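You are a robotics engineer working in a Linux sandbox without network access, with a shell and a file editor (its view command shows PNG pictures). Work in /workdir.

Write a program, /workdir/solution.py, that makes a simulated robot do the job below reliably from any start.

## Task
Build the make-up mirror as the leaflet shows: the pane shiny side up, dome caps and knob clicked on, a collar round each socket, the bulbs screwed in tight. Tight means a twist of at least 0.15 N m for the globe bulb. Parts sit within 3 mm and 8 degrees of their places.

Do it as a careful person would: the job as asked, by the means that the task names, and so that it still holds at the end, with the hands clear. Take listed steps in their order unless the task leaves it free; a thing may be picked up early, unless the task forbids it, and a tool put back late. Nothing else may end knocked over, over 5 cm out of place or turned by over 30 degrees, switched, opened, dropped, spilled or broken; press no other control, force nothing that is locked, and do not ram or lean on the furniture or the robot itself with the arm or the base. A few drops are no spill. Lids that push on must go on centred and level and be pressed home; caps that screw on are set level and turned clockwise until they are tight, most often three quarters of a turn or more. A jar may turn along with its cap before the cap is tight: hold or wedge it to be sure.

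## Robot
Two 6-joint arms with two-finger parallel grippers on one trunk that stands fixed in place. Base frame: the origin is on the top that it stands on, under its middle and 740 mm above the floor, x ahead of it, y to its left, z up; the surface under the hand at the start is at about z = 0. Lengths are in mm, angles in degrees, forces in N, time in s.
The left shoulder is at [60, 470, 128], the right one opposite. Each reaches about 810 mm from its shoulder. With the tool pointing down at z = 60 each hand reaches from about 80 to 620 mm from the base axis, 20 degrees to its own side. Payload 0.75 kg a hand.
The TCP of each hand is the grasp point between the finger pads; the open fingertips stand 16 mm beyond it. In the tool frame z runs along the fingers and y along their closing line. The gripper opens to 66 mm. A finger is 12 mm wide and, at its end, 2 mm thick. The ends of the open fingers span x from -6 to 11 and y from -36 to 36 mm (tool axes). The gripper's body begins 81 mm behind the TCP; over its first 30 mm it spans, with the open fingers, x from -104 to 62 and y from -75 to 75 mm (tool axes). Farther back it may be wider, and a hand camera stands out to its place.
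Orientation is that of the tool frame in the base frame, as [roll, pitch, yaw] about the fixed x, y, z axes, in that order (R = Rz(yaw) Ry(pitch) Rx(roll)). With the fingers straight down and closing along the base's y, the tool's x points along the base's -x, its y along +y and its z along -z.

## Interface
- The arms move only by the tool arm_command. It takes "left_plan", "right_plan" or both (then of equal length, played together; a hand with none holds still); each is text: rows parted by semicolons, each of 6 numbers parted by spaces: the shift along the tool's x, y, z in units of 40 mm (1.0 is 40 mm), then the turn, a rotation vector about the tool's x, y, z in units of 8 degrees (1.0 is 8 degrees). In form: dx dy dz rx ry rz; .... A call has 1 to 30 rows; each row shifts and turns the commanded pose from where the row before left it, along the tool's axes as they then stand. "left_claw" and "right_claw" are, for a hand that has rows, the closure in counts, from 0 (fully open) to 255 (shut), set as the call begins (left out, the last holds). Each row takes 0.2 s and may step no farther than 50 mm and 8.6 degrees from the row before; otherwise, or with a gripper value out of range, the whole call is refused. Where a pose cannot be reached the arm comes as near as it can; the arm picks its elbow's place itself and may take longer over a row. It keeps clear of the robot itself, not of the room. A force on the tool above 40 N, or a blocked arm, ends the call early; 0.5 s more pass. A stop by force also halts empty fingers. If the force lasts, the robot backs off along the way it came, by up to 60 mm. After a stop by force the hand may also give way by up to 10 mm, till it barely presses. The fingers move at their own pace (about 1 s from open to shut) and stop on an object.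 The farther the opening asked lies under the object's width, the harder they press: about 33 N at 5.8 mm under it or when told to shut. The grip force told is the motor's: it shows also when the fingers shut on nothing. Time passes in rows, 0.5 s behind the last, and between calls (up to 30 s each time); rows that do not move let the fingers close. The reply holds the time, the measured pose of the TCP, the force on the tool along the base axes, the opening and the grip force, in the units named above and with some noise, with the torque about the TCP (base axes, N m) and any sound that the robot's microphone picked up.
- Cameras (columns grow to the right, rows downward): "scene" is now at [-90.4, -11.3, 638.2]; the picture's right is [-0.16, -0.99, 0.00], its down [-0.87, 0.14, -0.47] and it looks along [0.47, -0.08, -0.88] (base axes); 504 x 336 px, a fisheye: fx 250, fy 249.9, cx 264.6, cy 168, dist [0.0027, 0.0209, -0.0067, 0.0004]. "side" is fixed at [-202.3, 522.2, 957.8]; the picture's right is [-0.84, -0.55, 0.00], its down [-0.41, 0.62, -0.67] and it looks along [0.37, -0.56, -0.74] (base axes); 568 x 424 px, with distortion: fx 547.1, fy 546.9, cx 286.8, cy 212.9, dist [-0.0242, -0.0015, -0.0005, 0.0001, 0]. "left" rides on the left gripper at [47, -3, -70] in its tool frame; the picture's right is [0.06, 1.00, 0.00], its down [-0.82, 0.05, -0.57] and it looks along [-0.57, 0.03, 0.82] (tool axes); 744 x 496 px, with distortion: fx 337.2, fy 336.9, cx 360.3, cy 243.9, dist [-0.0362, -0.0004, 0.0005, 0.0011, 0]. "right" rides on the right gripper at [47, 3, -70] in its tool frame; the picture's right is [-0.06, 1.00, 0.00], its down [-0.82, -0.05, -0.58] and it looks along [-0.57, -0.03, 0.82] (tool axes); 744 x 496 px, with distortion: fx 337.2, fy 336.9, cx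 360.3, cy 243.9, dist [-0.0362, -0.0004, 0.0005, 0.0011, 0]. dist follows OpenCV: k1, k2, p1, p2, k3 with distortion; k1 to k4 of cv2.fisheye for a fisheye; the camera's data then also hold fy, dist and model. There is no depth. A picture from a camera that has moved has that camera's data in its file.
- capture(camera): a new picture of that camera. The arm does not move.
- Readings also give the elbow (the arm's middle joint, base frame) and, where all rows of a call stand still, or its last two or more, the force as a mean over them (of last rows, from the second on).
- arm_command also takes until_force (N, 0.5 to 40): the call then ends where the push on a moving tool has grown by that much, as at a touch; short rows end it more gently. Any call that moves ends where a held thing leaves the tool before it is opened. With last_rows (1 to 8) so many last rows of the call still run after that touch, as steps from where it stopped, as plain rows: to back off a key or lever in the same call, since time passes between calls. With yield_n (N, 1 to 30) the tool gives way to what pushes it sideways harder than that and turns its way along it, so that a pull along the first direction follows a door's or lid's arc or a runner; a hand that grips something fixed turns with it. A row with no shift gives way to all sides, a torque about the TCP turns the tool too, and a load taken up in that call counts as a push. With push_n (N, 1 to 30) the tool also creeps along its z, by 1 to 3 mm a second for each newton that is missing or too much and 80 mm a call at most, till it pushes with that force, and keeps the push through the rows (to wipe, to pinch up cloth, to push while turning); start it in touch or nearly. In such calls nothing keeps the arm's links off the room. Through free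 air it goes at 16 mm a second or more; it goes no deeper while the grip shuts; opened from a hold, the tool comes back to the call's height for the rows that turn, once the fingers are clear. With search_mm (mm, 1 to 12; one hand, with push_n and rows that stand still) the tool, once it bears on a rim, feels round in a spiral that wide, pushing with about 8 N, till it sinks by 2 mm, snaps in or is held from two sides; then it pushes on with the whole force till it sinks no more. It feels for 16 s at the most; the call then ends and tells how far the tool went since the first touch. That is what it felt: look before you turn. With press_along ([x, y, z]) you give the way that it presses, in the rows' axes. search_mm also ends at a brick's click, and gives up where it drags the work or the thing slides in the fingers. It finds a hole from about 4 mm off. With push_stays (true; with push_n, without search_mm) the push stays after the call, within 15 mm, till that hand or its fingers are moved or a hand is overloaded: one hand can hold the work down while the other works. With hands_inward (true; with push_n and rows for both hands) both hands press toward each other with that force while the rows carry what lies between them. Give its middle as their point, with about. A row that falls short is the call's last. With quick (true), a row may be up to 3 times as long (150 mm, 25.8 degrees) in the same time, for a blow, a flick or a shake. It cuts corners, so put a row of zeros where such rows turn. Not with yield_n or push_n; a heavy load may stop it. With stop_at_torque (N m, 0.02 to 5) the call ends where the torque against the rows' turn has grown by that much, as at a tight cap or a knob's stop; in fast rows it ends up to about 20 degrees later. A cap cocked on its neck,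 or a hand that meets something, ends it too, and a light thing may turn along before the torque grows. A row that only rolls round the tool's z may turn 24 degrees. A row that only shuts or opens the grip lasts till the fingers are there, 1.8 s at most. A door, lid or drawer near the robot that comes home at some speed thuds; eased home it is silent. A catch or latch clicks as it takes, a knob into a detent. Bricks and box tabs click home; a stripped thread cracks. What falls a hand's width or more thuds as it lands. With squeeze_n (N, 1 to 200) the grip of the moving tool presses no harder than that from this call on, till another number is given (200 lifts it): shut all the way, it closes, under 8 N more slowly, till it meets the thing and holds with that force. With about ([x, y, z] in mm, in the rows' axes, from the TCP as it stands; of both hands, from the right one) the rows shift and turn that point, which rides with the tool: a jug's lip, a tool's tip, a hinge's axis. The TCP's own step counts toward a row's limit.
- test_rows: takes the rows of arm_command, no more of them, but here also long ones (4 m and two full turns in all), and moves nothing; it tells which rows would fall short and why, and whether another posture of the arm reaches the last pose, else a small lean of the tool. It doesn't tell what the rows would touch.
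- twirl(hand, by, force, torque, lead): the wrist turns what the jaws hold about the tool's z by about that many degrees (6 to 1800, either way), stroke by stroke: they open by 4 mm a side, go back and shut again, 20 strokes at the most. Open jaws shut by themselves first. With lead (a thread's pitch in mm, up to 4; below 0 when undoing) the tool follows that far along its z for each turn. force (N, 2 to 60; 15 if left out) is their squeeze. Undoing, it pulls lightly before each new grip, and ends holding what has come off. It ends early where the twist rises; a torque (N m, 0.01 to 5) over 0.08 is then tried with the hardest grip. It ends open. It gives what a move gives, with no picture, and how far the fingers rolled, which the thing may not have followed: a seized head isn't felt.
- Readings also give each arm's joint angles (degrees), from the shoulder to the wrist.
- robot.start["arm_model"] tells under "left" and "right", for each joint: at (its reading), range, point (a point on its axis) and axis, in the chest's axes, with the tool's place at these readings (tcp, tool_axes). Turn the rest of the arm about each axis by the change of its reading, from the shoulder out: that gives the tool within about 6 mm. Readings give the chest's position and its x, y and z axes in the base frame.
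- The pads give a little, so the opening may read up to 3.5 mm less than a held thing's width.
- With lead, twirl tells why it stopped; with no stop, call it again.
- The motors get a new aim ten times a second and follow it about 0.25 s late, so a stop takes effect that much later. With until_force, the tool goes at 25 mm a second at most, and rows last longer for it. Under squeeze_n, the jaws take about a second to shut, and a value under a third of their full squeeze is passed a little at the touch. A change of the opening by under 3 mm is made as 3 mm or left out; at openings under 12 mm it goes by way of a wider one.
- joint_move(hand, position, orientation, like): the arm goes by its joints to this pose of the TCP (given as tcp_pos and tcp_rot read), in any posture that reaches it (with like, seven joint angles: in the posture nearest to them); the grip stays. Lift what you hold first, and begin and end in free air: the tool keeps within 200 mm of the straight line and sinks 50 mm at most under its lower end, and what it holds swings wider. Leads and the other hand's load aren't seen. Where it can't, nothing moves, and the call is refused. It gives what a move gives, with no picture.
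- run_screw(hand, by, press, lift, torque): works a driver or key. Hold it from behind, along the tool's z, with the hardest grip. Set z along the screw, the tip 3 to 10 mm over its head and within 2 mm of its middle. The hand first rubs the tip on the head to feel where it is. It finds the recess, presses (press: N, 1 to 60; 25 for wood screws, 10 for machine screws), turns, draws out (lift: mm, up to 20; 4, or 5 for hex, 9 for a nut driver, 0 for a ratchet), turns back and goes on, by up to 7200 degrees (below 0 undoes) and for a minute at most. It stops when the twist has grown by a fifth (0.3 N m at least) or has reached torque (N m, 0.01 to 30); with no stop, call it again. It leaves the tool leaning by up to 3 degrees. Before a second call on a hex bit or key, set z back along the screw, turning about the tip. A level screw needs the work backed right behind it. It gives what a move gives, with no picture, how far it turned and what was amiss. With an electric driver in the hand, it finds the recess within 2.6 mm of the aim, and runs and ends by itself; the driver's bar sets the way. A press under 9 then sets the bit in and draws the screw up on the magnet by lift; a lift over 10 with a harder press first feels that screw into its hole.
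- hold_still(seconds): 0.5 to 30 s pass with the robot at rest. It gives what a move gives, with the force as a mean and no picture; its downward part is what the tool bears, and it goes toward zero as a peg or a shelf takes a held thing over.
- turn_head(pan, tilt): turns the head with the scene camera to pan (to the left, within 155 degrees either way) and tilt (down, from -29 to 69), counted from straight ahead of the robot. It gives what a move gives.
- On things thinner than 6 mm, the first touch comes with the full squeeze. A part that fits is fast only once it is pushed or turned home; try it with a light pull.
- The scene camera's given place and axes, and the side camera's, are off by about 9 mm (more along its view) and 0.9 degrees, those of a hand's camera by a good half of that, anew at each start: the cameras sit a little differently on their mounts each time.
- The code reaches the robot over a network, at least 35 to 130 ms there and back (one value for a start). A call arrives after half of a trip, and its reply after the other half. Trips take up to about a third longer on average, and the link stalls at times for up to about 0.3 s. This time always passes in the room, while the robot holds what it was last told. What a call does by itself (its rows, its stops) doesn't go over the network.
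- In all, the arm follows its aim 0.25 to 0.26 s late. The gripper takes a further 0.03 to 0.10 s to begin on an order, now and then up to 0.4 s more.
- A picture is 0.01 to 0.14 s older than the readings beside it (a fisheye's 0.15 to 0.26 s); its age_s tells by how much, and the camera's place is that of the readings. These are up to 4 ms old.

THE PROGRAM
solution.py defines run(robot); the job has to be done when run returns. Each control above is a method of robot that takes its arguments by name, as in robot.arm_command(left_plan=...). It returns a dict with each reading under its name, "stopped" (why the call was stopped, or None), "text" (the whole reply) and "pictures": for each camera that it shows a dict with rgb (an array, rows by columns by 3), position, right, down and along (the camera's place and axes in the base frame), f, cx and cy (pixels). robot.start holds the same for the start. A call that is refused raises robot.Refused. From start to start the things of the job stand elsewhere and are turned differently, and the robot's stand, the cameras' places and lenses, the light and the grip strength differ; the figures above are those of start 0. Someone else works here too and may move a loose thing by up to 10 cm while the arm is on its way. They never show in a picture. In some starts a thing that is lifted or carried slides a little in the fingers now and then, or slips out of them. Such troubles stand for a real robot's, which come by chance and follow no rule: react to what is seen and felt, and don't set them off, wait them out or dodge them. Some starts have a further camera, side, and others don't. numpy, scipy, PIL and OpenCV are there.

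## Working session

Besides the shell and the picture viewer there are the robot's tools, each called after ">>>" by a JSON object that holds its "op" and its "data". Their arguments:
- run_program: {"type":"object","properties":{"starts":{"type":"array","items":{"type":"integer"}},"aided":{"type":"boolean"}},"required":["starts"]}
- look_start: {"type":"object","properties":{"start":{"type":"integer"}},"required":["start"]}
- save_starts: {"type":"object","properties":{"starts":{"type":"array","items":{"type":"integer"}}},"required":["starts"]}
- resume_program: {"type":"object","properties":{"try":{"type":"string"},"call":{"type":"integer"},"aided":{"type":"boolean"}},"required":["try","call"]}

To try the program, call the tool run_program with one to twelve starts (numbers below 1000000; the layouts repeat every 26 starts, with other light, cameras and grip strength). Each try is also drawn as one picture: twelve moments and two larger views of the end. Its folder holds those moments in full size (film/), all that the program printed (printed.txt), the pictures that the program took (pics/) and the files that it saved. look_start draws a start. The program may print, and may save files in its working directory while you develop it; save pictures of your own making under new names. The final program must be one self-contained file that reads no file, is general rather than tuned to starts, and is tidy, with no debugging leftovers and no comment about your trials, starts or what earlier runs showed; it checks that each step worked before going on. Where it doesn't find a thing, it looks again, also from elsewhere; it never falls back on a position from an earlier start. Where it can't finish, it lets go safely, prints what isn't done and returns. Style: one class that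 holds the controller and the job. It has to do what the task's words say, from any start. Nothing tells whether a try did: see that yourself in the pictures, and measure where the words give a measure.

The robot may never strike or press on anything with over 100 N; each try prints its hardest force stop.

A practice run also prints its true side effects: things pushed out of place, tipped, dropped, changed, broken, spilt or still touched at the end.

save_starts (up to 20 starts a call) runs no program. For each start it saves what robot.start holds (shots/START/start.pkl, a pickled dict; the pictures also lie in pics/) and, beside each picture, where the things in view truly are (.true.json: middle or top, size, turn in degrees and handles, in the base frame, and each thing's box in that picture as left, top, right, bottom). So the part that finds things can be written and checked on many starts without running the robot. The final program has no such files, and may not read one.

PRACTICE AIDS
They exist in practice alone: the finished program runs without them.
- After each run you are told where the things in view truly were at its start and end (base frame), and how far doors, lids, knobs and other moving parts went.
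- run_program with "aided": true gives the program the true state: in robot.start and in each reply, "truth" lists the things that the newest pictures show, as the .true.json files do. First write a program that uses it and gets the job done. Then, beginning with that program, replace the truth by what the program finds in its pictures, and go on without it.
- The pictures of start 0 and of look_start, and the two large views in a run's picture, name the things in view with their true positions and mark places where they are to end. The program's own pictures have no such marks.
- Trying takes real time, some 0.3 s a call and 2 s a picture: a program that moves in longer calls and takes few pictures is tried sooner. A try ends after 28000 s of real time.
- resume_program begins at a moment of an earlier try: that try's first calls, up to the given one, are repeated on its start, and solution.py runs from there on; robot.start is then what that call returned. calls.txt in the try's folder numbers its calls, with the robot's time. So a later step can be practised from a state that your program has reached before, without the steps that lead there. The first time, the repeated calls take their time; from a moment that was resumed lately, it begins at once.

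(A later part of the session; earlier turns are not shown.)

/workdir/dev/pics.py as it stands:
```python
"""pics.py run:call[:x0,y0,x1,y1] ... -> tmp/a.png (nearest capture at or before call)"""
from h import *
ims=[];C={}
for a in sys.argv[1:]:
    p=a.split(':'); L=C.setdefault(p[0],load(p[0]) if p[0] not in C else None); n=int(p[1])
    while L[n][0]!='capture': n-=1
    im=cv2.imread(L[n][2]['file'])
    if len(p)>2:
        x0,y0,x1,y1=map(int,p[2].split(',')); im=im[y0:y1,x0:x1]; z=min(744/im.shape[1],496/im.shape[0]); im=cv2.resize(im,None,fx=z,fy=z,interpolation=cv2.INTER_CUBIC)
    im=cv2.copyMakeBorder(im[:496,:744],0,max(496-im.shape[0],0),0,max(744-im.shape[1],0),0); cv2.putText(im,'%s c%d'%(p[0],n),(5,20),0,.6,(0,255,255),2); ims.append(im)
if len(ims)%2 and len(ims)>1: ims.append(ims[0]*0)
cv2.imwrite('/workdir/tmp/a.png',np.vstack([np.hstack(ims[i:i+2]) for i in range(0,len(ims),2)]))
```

>>> {"op": "run_program", "data": {"starts": [2,11,15,0,18,14]}}

```text
start 2: the program ran to its end; ended at 192 s after 98 calls; force stops 0; side effects: none; picture: runs/042_start2/film.png
truly, at the start (base frame, mm): mirror frame middle [281.0, 34.0, 31.0], turned -174.0 degrees; mirror pane middle [423.0, 287.0, 33.0], turned -87.0 degrees; socket collar middle [102.0, -180.0, 8.0], turned -154.0 degrees; socket collar middle [209.0, -230.0, 8.0], turned 84.0 degrees; socket collar middle [96.0, -259.0, 8.0], turned 86.0 degrees; socket collar middle [258.0, -396.0, 8.0], turned -23.0 degrees; socket collar middle [289.0, -306.0, 8.0], turned -85.0 degrees; socket collar middle [216.0, -293.0, 8.0], turned -98.0 degrees; dome cap middle [173.0, 340.0, 8.0], turned -46.0 degrees; dome cap middle [188.0, 245.0, 8.0], turned 174.0 degrees;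 dome cap middle [334.0, 450.0, 8.0], turned -127.0 degrees; dome cap middle [197.0, 397.0, 8.0], turned 19.0 degrees; dimmer knob middle [278.0, 219.0, 9.0], turned 131.0 degrees; globe bulb middle [567.0, -215.0, 18.0], turned 70.0 degrees; globe bulb middle [393.0, -270.0, 48.0], turned -90.0 degrees; globe bulb middle [446.0, -462.0, 18.0], turned -33.0 degrees
truly, at the end (base frame, mm): mirror frame middle [281.0, 34.0, 31.0], turned -174.0 degrees; mirror pane middle [282.0, 15.0, 51.0], turned -174.0 degrees; socket collar middle [102.0, -180.0, 8.0], turned -154.0 degrees; socket collar middle [209.0, -230.0, 8.0], turned 84.0 degrees; socket collar middle [96.0, -259.0, 8.0], turned 86.0 degrees; socket collar middle [258.0, -396.0, 8.0], turned -23.0 degrees; socket collar middle [289.0, -306.0, 8.0], turned -85.0 degrees; socket collar middle [216.0, -293.0, 8.0], turned -98.0 degrees; dome cap middle [173.0, 340.0, 8.0], turned -46.0 degrees; dome cap middle [188.0, 245.0, 8.0], turned 174.0 degrees; dome cap middle [334.0, 450.0, 8.0], turned -127.0 degrees; dome cap middle [197.0, 397.0, 8.0], turned 19.0 degrees; dimmer knob middle [278.0, 219.0, 9.0], turned 131.0 degrees; globe bulb middle [567.0, -215.0, 18.0], turned 70.0 degrees; globe bulb middle [393.0, -270.0, 48.0], turned -90.0 degrees; globe bulb middle [446.0, -462.0, 18.0], turned -33.0 degrees
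[c98] True

start 11: the program ran to its end; ended at 195 s after 98 calls; force stops 0; side effects: none; picture: runs/042_start11/film.png
truly, at the start (base frame, mm): mirror frame middle [298.0, 9.0, 31.0], turned -8.0 degrees; mirror pane middle [436.0, 373.0, 33.0], turned -99.0 degrees; socket collar middle [310.0, -219.0, 8.0], turned 19.0 degrees; socket collar middle [174.0, -345.0, 8.0], turned -22.0 degrees; socket collar middle [236.0, -288.0, 8.0], turned 22.0 degrees; socket collar middle [233.0, -197.0, 8.0], turned 40.0 degrees; socket collar middle [532.0, -347.0, 8.0], turned 160.0 degrees; socket collar middle [239.0, -459.0, 8.0], turned -90.0 degrees; dome cap middle [453.0, 191.0, 8.0], turned 17.0 degrees; dome cap middle [241.0, 195.0, 8.0], turned -152.0 degrees; dome cap middle [198.0, 253.0, 8.0], turned -32.0 degrees; dome cap middle [150.0, 325.0, 8.0], turned -105.0 degrees; dimmer knob middle [295.0, 455.0, 9.0], turned 22.0 degrees; globe bulb middle [431.0, -473.0, 18.0], turned -78.0 degrees; globe bulb middle [385.0, -268.0, 48.0], turned -91.0 degrees; globe bulb middle [554.0, -436.0, 18.0], turned 52.0 degrees
truly, at the end (base frame, mm): mirror frame middle [298.0, 9.0, 31.0], turned -8.0 degrees; mirror pane middle [301.0, 26.0, 51.0], turned 172.0 degrees; socket collar middle [310.0, -219.0, 8.0], turned 19.0 degrees; socket collar middle [174.0, -345.0, 8.0], turned -22.0 degrees; socket collar middle [236.0, -288.0, 8.0], turned 22.0 degrees; socket collar middle [233.0, -197.0, 8.0], turned 40.0 degrees; socket collar middle [532.0, -347.0, 8.0], turned 160.0 degrees; socket collar middle [239.0, -459.0, 8.0], turned -90.0 degrees; dome cap middle [241.0, 195.0, 8.0], turned -152.0 degrees; dome cap middle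 [198.0, 253.0, 8.0], turned -32.0 degrees; dome cap middle [150.0, 325.0, 8.0], turned -105.0 degrees; dimmer knob middle [295.0, 455.0, 9.0], turned 22.0 degrees; globe bulb middle [431.0, -473.0, 18.0], turned -78.0 degrees; globe bulb middle [385.0, -268.0, 48.0], turned -91.0 degrees; globe bulb middle [554.0, -436.0, 18.0], turned 52.0 degrees; globe bulb middle [545.0, -254.0, 18.0], turned -14.0 degrees
[c98] True

start 15: the program ran to its end; ended at 201 s after 101 calls; force stops 0; side effects: none; picture: runs/042_start15/film.png
truly, at the start (base frame, mm): mirror frame middle [292.0, 30.0, 31.0], turned 178.0 degrees; mirror pane middle [431.0, 407.0, 33.0], turned -67.0 degrees; socket collar middle [290.0, -316.0, 8.0], turned -72.0 degrees; socket collar middle [652.0, -247.0, 8.0], turned -86.0 degrees; socket collar middle [147.0, -327.0, 8.0], turned -170.0 degrees; socket collar middle [242.0, -180.0, 8.0], turned 169.0 degrees; socket collar middle [323.0, -169.0, 8.0], turned 111.0 degrees; socket collar middle [558.0, -324.0, 8.0], turned 119.0 degrees; dome cap middle [144.0, 358.0, 8.0], turned -100.0 degrees; dome cap middle [457.0, 225.0, 8.0], turned -50.0 degrees; dome cap middle [153.0, 277.0, 8.0], turned 2.0 degrees; dome cap middle [313.0, 236.0, 8.0], turned -167.0 degrees; dimmer knob middle [75.0, 149.0, 9.0], turned -95.0 degrees; globe bulb middle [138.0, -173.0, 18.0], turned 23.0 degrees; globe bulb middle [393.0, -270.0, 48.0], turned -90.0 degrees; globe bulb middle [288.0, -469.0, 18.0], turned -52.0 degrees
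truly, at the end (base frame, mm): mirror frame middle [292.0, 30.0, 31.0], turned 178.0 degrees; mirror pane middle [292.0, 11.0, 51.0], turned 178.0 degrees; socket collar middle [290.0, -316.0, 8.0], turned -72.0 degrees; socket collar middle [652.0, -247.0, 8.0], turned -86.0 degrees; socket collar middle [147.0, -327.0, 8.0], turned -170.0 degrees; socket collar middle [242.0, -180.0, 8.0], turned 169.0 degrees; socket collar middle [323.0, -169.0, 8.0], turned 111.0 degrees; socket collar middle [558.0, -324.0, 8.0], turned 119.0 degrees; dome cap middle [144.0, 358.0, 8.0], turned -100.0 degrees; dome cap middle [457.0, 225.0, 8.0], turned -50.0 degrees; dome cap middle [153.0, 277.0, 8.0], turned 2.0 degrees; dome cap middle [313.0, 236.0, 8.0], turned -167.0 degrees; dimmer knob middle [75.0, 149.0, 9.0], turned -95.0 degrees; globe bulb middle [138.0, -173.0, 18.0], turned 23.0 degrees; globe bulb middle [393.0, -270.0, 48.0], turned -90.0 degrees; globe bulb middle [288.0, -469.0, 18.0], turned -52.0 degrees
[c101] True

start 0: the program ran to its end; ended at 190 s after 101 calls; force stops 0; side effects: none; picture: runs/042_start0/film.png
truly, at the start (base frame, mm): mirror frame middle [326.0, -133.0, 31.0], turned -89.0 degrees; mirror pane middle [456.0, 193.0, 33.0], turned -88.0 degrees; socket collar middle [188.0, -418.0, 8.0], turned 68.0 degrees; socket collar middle [655.0, -400.0, 8.0], turned 86.0 degrees; socket collar middle [270.0, -423.0, 8.0], turned -12.0 degrees; socket collar middle [61.0, -234.0, 8.0], turned -155.0 degrees; socket collar middle [438.0, -651.0, 8.0], turned -72.0 degrees; socket collar middle [177.0, -613.0, 8.0], turned 61.0 degrees; dome cap middle [111.0, -127.0, 8.0], turned 49.0 degrees; dome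 cap middle [174.0, 94.0, 8.0], turned 177.0 degrees; dome cap middle [69.0, 141.0, 8.0], turned 53.0 degrees; dome cap middle [262.0, 118.0, 8.0], turned 88.0 degrees; dimmer knob middle [323.0, 188.0, 9.0], turned 58.0 degrees; globe bulb middle [650.0, -491.0, 18.0], turned 145.0 degrees; globe bulb middle [256.0, -519.0, 18.0], turned -90.0 degrees; globe bulb middle [288.0, -674.0, 18.0], turned 5.0 degrees
truly, at the end (base frame, mm): mirror frame middle [326.0, -133.0, 31.0], turned -89.0 degrees; mirror pane middle [343.0, -134.0, 51.0], turned -89.0 degrees; socket collar middle [188.0, -418.0, 8.0], turned 68.0 degrees; socket collar middle [270.0, -423.0, 8.0], turned -12.0 degrees; socket collar middle [61.0, -234.0, 8.0], turned -155.0 degrees; socket collar middle [438.0, -651.0, 8.0], turned -72.0 degrees; socket collar middle [177.0, -613.0, 8.0], turned 61.0 degrees; dome cap middle [111.0, -127.0, 8.0], turned 49.0 degrees; dome cap middle [174.0, 94.0, 8.0], turned 177.0 degrees; dome cap middle [69.0, 141.0, 8.0], turned 53.0 degrees; dome cap middle [262.0, 118.0, 8.0], turned 88.0 degrees; dimmer knob middle [323.0, 188.0, 9.0], turned 58.0 degrees; globe bulb middle [650.0, -491.0, 18.0], turned 145.0 degrees; globe bulb middle [256.0, -519.0, 18.0], turned -90.0 degrees; globe bulb middle [288.0, -674.0, 18.0], turned 5.0 degrees; globe bulb middle [541.0, -446.0, 18.0], turned -154.0 degrees
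[c101] True

start 18: the program ran to its end; ended at 202 s after 105 calls; force stops 0; side effects: none; picture: runs/042_start18/film.png
truly, at the start (base frame, mm): mirror frame middle [320.0, 17.0, 31.0], turned -86.0 degrees; mirror pane middle [426.0, 322.0, 33.0], turned -98.0 degrees; socket collar middle [274.0, -241.0, 8.0], turned -168.0 degrees; socket collar middle [127.0, -321.0, 8.0], turned -85.0 degrees; socket collar middle [421.0, -534.0, 8.0], turned -86.0 degrees; socket collar middle [194.0, -440.0, 8.0], turned 46.0 degrees; socket collar middle [-26.0, -342.0, 8.0], turned 135.0 degrees; socket collar middle [218.0, -218.0, 8.0], turned -19.0 degrees; dome cap middle [167.0, 254.0, 8.0], turned -86.0 degrees; dome cap middle [237.0, 234.0, 8.0], turned 70.0 degrees; dome cap middle [250.0, 358.0, 8.0], turned -163.0 degrees; dome cap middle [439.0, 419.0, 8.0], turned -160.0 degrees; dimmer knob middle [89.0, 68.0, 9.0], turned 44.0 degrees; globe bulb middle [0.0, -132.0, 18.0], turned -123.0 degrees; globe bulb middle [201.0, -332.0, 18.0], turned 178.0 degrees; globe bulb middle [315.0, -519.0, 18.0], turned 81.0 degrees
truly, at the end (base frame, mm): mirror frame middle [320.0, 17.0, 31.0], turned -86.0 degrees; mirror pane middle [338.0, 17.0, 51.0], turned -86.0 degrees; socket collar middle [274.0, -241.0, 8.0], turned -168.0 degrees; socket collar middle [127.0, -321.0, 8.0], turned -85.0 degrees; socket collar middle [421.0, -534.0, 8.0], turned -86.0 degrees; socket collar middle [194.0, -440.0, 8.0], turned 46.0 degrees; socket collar middle [-26.0, -342.0, 8.0], turned 135.0 degrees; socket collar middle [218.0, -218.0, 8.0], turned -19.0 degrees; dome cap middle [167.0, 254.0, 8.0], turned -86.0 degrees; dome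 cap middle [250.0, 358.0, 8.0], turned -163.0 degrees; dome cap middle [439.0, 419.0, 8.0], turned -160.0 degrees; dimmer knob middle [89.0, 68.0, 9.0], turned 44.0 degrees; globe bulb middle [0.0, -132.0, 18.0], turned -123.0 degrees; globe bulb middle [201.0, -332.0, 18.0], turned 178.0 degrees; globe bulb middle [315.0, -519.0, 18.0], turned 81.0 degrees; globe bulb middle [417.0, -246.0, 48.0], turned -90.0 degrees
[c105] True

start 14: the program ran to its end; ended at 167 s after 92 calls; force stops 0; side effects: none; picture: runs/042_start14/film.png
truly, at the start (base frame, mm): mirror frame middle [375.0, 165.0, 31.0], turned 99.0 degrees; mirror pane middle [507.0, 475.0, 33.0], turned -82.0 degrees; socket collar middle [315.0, -112.0, 8.0], turned 137.0 degrees; socket collar middle [551.0, -113.0, 8.0], turned 166.0 degrees; socket collar middle [162.0, -256.0, 8.0], turned -99.0 degrees; socket collar middle [432.0, -353.0, 8.0], turned 45.0 degrees; socket collar middle [149.0, -179.0, 8.0], turned -122.0 degrees; socket collar middle [177.0, -22.0, 8.0], turned 163.0 degrees; dome cap middle [319.0, 665.0, 8.0], turned -173.0 degrees; dome cap middle [117.0, 252.0, 8.0], turned -29.0 degrees; dome cap middle [108.0, 95.0, 8.0], turned 158.0 degrees; dome cap middle [297.0, 430.0, 8.0], turned 155.0 degrees; dimmer knob middle [303.0, 577.0, 9.0], turned 173.0 degrees; globe bulb middle [606.0, -251.0, 18.0], turned -89.0 degrees; globe bulb middle [230.0, -140.0, 18.0], turned -76.0 degrees; globe bulb middle [310.0, -255.0, 18.0], turned -79.0 degrees
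truly, at the end (base frame, mm): mirror frame middle [375.0, 165.0, 31.0], turned 99.0 degrees; mirror pane middle [357.0, 161.0, 51.0], turned -81.0 degrees; socket collar middle [315.0, -112.0, 8.0], turned 137.0 degrees; socket collar middle [551.0, -113.0, 8.0], turned 166.0 degrees; socket collar middle [162.0, -256.0, 8.0], turned -99.0 degrees; socket collar middle [432.0, -353.0, 8.0], turned 45.0 degrees; socket collar middle [149.0, -179.0, 8.0], turned -122.0 degrees; socket collar middle [177.0, -22.0, 8.0], turned 163.0 degrees; dome cap middle [319.0, 665.0, 8.0], turned -173.0 degrees; dome cap middle [117.0, 252.0, 8.0], turned -29.0 degrees; dome cap middle [108.0, 95.0, 8.0], turned 158.0 degrees; dome cap middle [297.0, 430.0, 8.0], turned 155.0 degrees; dimmer knob middle [303.0, 577.0, 9.0], turned 173.0 degrees; globe bulb middle [606.0, -251.0, 18.0], turned -89.0 degrees; globe bulb middle [230.0, -140.0, 18.0], turned -76.0 degrees; globe bulb middle [310.0, -255.0, 18.0], turned -79.0 degrees
[c90] the pane is not down on its standoffs
[c92] True
```

```bash
cd /workdir; for r in 11 14; do echo == $r; sed -n '/pane_plan/,$p' runs/042_start$r/trace.txt | grep -v measure_frame | cut -c1-190; done
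```

```text
== 11
[99 c54] pane_plan log error AttributeError("'types.SimpleNamespace' object has no attribute 'turn'")
[107 c57] settle [ 0.81 -0.09  0.5 ]
[111 c59] settle [-0.14 -0.85 -0.7 ]
[113 c60] fingers left 0 4.7 [6.0, 3.5, 0.3] [3.5, -1.4, 2.9] [452.31 441.74  61.68] [ 363.3  -524.41  338.71]
[113 c60] take_pane w 4.7
[123 c63] settle [-0.03  0.75 -3.04]
[131 c66] settle [1.08 0.21 0.52]
[133 c67] fingers right 0 4.7 [3.4, -3.4, -5.5] [6.5, 2.7, 0.0] [354.01  49.43 160.51] [358.97 -51.49 159.62]
[134 c68] fingers left 66 65.4 [-1.4, -0.2, -2.7] [5.7, 2.6, 0.2] [354.6   49.15 163.4 ] [358.25 -51.95 158.13]
[151 c73] measure_pane grip change [ 2.32  2.06 -2.28  0.06  0.05 -0.1 ] far holes [ 1.74  1.82 70.45  1.63  1.08 68.34] F None
[158 c77] settle [ 0.05  0.12 -0.1 ]
[158 c78] measure_pane grip change [ 2.22  2.05 -2.    0.12  0.13  0.02] far holes [-0.23  0.06 72.45 -0.19  0.4  72.04] F None
[167 c83] settle [ 0.45  0.05 -0.29]
[167 c84] measure_pane grip change [ 1.85  2.23 -2.12  0.17  0.18 -0.05] far holes [ 0.42  0.34 64.74  0.38 -0.04 64.52] F None
[171 c87] measure_pane grip change [ 2.14  2.63 -1.79  0.23  0.21 -0.08] far holes [-0.06 -0.56 54.83 -0.01 -0.07 56.29] F None
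[172 c88] fingers right 22 22.0 [-1.4, 5.0, -2.0] [-4.5, -6.3, 4.9] [285.9   71.32 291.16] [302.22 -42.5   87.01]
[177 c90] fingers right 42 42.2 [-1.7, 4.7, -1.6] [2.3, 0.4, -10.3] [285.9   71.22 290.96] [303.54 -37.23  79.89]
[181 c92] fingers right 42 42.5 [-1.4, 2.9, -1.5] [-6.0, -7.3, 0.7] [286.    71.12 290.87] [303.79 -34.08  73.49]
[195 c98] inspect_pane DONE
[195 c98] !! True
== 14
[77 c48] pane_plan log error AttributeError("'types.SimpleNamespace' object has no attribute 'turn'")
[87 c52] settle [ 0.03 -0.3  -0.23]
[91 c54] settle [ 0.68 -0.02 -0.26]
[92 c55] fingers left 0 4.7 [2.0, 2.4, 0.5] [4.4, 0.2, 2.5] [499.76 544.99  62.67] [ 346.98 -520.94  338.37]
[92 c55] take_pane w 4.7
[102 c58] settle [-0.29  0.09 -0.3 ]
[109 c60] settle [-1.42  0.1   0.98]
[111 c61] fingers right 0 4.7 [2.3, -1.2, -5.1] [-4.1, -4.4, 1.0] [373.78 173.12 163.04] [372.92  27.16 163.72]
[112 c62] fingers left 66 65.9 [-2.1, -0.4, -3.3] [-3.5, -3.7, -0.3] [373.78 173.22 163.44] [372.81  27.19 163.34]
[125 c67] measure_pane grip change [-2.48 -1.52 -1.86 -0.08  0.03  0.28] far holes [-1.87 -1.15 65.12 -2.08  0.13 64.7 ] F None
[131 c70] settle [ 0.45  0.1  -0.48]
[131 c71] measure_pane grip change [-2.51 -1.06 -2.06 -0.18  0.07  0.48] far holes [ 0.48 -0.12 71.45  0.46  0.03 71.28] F None
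[138 c75] settle [-0.29 -0.38 -0.56]
[138 c76] measure_pane grip change [-2.51 -1.17 -1.86 -0.27  0.09  0.36] far holes [-0.2  -0.08 64.67 -0.1  -0.69 64.63] F None
[142 c79] measure_pane grip change [-2.56 -1.4  -1.6  -0.36  0.12  0.37] far holes [ 1.35 -0.66 55.08  1.35 -0.69 55.64] F None
[143 c80] fingers right 22 22.0 [-1.6, 4.4, -3.3] [-10.9, -14.2, 2.1] [320.96 191.64 297.86] [369.22 103.88  99.89]
[147 c82] fingers right 42 42.5 [-2.2, 3.2, -2.3] [-7.1, -9.7, -0.9] [321.17 191.44 297.86] [366.44 104.6   78.  ]
[150 c84] fingers right 42 42.5 [-2.0, 2.7, -1.2] [-12.8, -16.2, -0.9] [321.17 191.34 297.76] [367.05 108.07  77.46]
[164 c90] !! the pane is not down on its standoffs
[164 c90] search bulb(461,-234,66|4) bulb(222,-117,22|71) bulb(600,-227,22|72) bulb(464,-88,66) bulb(174,-332,23|74) bulb(304,-231,24|69) coll(427,-344,0) coll(144,-171,-0) coll(173,-14,-1) 
[166 c92] inspect_pane DONE
[166 c92] !! True
```

View /workdir/runs/042_start11/film.png

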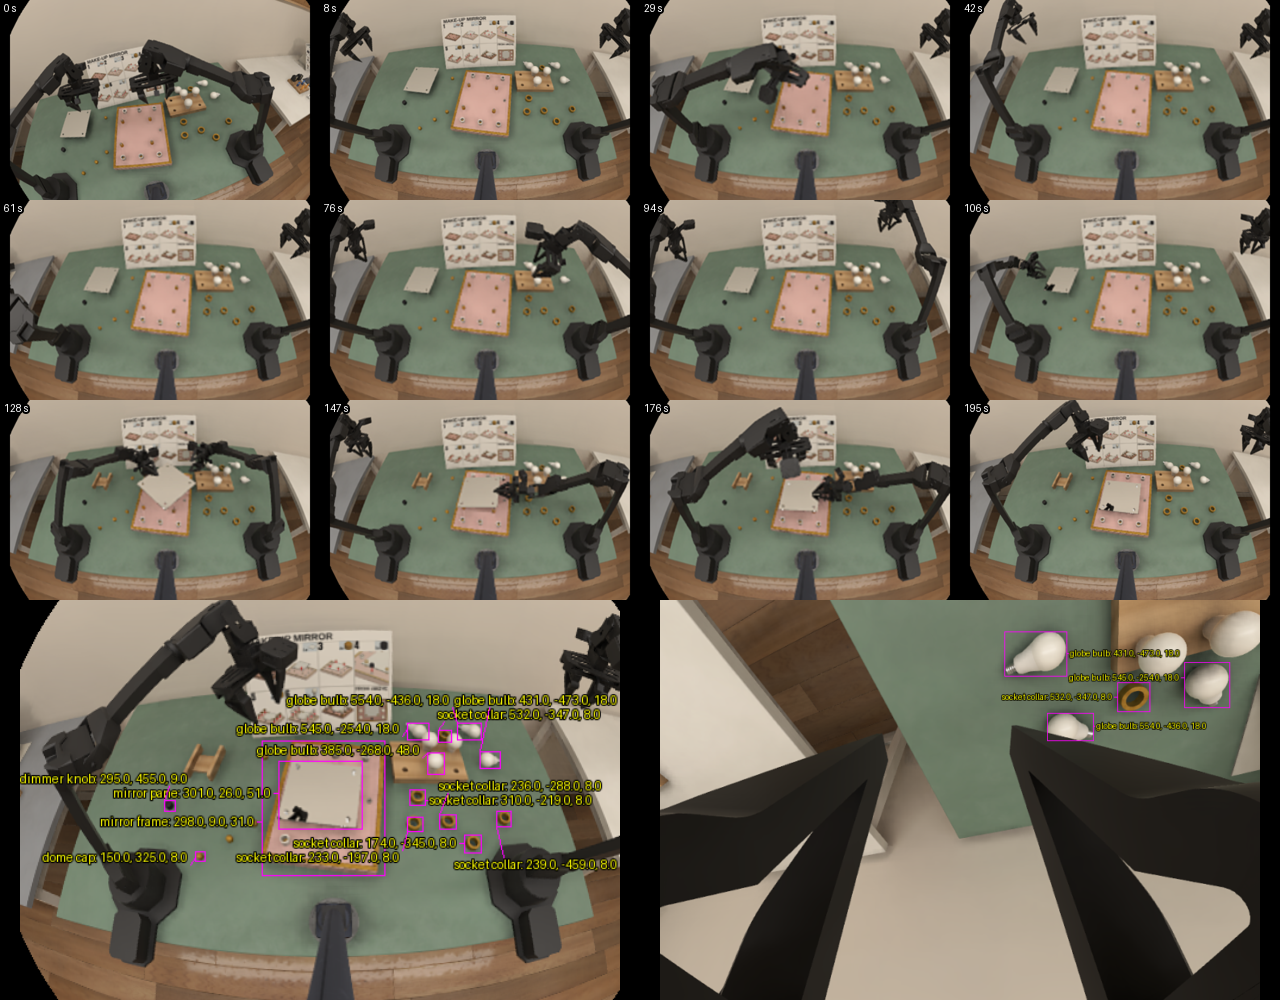

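```bash
cd /workdir/dev; grep -n capture ../runs/042_start14/calls.txt | tail -4; python pics.py 042_start14:90 042_start14:92; cat h.py | head -40
```

```text
76:76 138.1 s capture
79:79 142.0 s capture
90:90 164.4 s capture
92:92 166.5 s capture
"""harness: b,views = play(run, until=call)  -- replays a run with its own (or the current) code"""
import sys,types,io,contextlib,re; sys.path.insert(0,'/workdir/dev')
from replay import *
from numpy.linalg import inv,norm
def play(run,stop=None,current=False,quiet=True,hook=None):
    src=open(f'/workdir/runs/{run}/solution.py').read()
    if current: src=open('/workdir/mirror.py').read()+'\n'+(src[src.index('import pickle, time as _time'):] if 'import pickle, time as _time' in src else '')
    m=types.ModuleType('m'); exec(compile(src,'sol','exec'),vars(m)); R=Replay(run,stop); m.Rec=lambda r:r; m.checkpoint=lambda *a:None; import os; os.chdir('/workdir/tmp')
    box=m.Record(views=[],b=None,m=m,R=R)
    look=m.MirrorBuilder.look
    def look2(s,arm,*a,**k):
        v=look(s,arm,*a,**k); box.b=s; v.n=R.n; v.file=R.file; v.arm=arm; v.grip=arm.held and arm.held.grip.copy(); v.frame=s.frame; box.views=box.views[-3:]+[v]; return v
    m.MirrorBuilder.look=look2
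    if hook: hook(m,box)
    with contextlib.redirect_stdout(io.StringIO() if quiet else sys.stdout),contextlib.redirect_stderr(io.StringIO() if quiet else sys.stderr):
        try: m.run(R)
        except End as e: box.end=str(e)
    return box
def show(m,v,items,zoom=2,reach=2,around=None,size=300):
    im=cv2.resize(np.clip(v.image[...,::-1]-6,0,255).astype(np.uint8),None,fx=zoom,fy=zoom,interpolation=cv2.INTER_CUBIC)
    for tr,M in items:
      for points,ahead,away,colour in tr(v,M):
        if not len(points): continue
        at=m.project(v,points,M); normal=m.unit(m.project(v,ahead,M)-at)@[[0,-1],[1,0]]; normal*=np.sign((normal*(m.project(v,away,M)-at)).sum(1))[:,None]
        f,c=m.find_edges(v,at,normal,colour,reach); d=((f-at)*normal).sum(1); free=m.in_view(v,at)
        for a,dd,cc,fr in zip(at,d,c,free):
            if fr: cv2.circle(im,tuple(int(x*zoom+(zoom-1)/2+.5) for x in a),2 if zoom>1 else 1,(255,0,0) if not cc else (0,255,0) if abs(dd)<.9 else (0,0,255),-1)
    if around is not None:
        c=(m.project(v,np.asarray(around,float))*zoom).astype(int); im=im[max(c[1]-size,0):c[1]+size,max(c[0]-size,0):c[0]+size]
    return im
```

View /workdir/tmp/a.png

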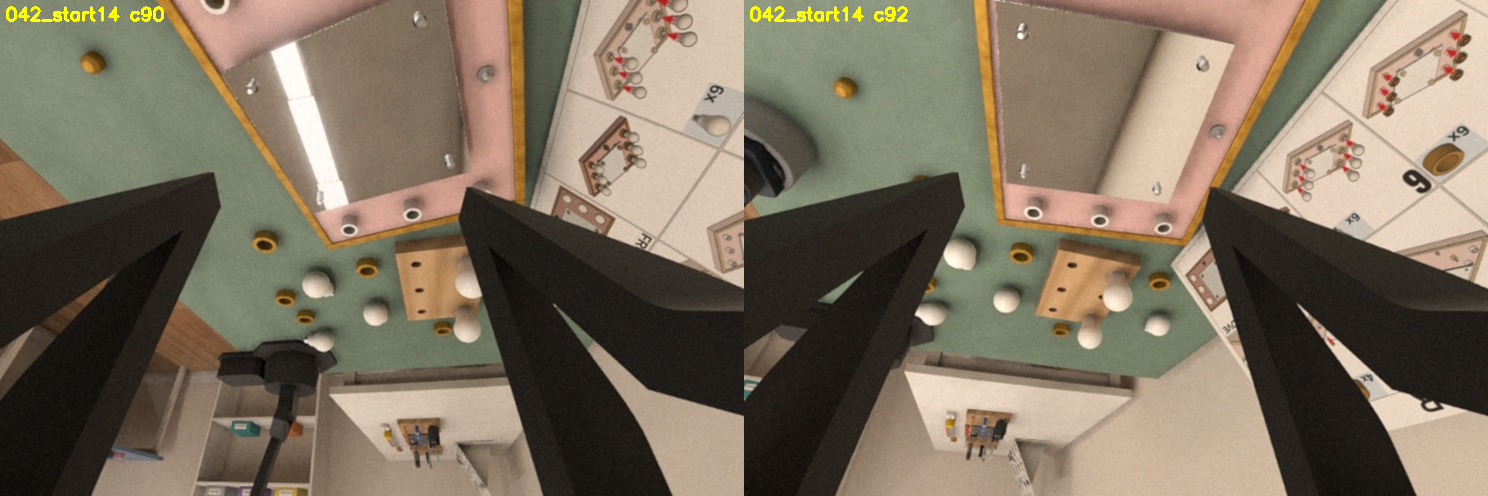

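```bash
cd /workdir; ls; cp -r src src_v8; wc -l src/*; cat build.py; ps aux | grep python | head; tail -5 dev/tmp/q3a.txt tmp/q3a.txt 2>/dev/null
```

```text
build.py
dev
exp
mirror.py
pics
runs
shots
solution.py
src
src_v1
src_v2
src_v3
src_v4
src_v5
src_v6
src_v7
start0
tmp
   374 src/a_geometry.py
   351 src/b_vision.py
   309 src/c_motion.py
   411 src/d_seeing.py
   520 src/e_parts.py
   113 src/f_bulbs.py
   270 src/g_pane.py
   130 src/z_job.py
  2478 total
import sys,glob
s=''.join(open(f).read() for f in sorted(glob.glob('/workdir/src/*.py')))
open('/workdir/mirror.py','w').write(s)
if sys.argv[1]!='final':
    s+='\n\n'+open('/workdir/dev/tail.py').read()+'\n'+open('/workdir/exp/%s.py'%sys.argv[1]).read()
open('/workdir/solution.py','w').write(s)
agent    16683  0.0  0.0   7696  3208 ?        S    21:22   0:00 timeout 1500 python q3.py 1000 1200
agent    17062  0.0  0.0   4320  2696 ?        S    21:46   0:00 grep python
```

```bash
cd /workdir; tail -8 tmp/q3a.txt dev/../tmp/q3a.txt 2>/dev/null | cut -c1-200; ls tmp | head -50; python build.py final; awk 'length>120' solution.py | wc -l; python -m py_compile solution.py && echo ok; grep -n "open(\|import \|print(" solution.py
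```

```text
a.png
a675.png
a804.png
b.png
b1.pkl
b2.pkl
b3.pkl
b4.pkl
bore1.pkl
bore2.pkl
bore3.pkl
br16.npy
br45.npy
br48.npy
br51.npy
br53.npy
br55.npy
br57.npy
br59.npy
br72.npy
cal1.pkl
cal2.pkl
data.pkl
drv1.pkl
drv2.pkl
ends.png
g1.pkl
g2.pkl
low.pkl
m1.txt
m2.txt
mc1.txt
mc2.txt
mirror_before.py
mirror_old.py
mont.py
o1
o1.txt
o2
o2.txt
odd.pkl
p1.txt
p2.txt
p2a.txt
p2b.txt
pecks.pkl
pecks2.pkl
q3a.txt
q3b.txt
q4a.txt
0
ok
7:import itertools
8:from functools import partial
9:from types import SimpleNamespace as Record
11:import cv2
12:import numpy as np
13:from numpy.linalg import inv, norm
1190:                print(trouble)
1444:            print(trouble)
2452:            print(trouble)
2474:        print("Not fitted: " + ", ".join(left) if left else "The mirror is built.")
```

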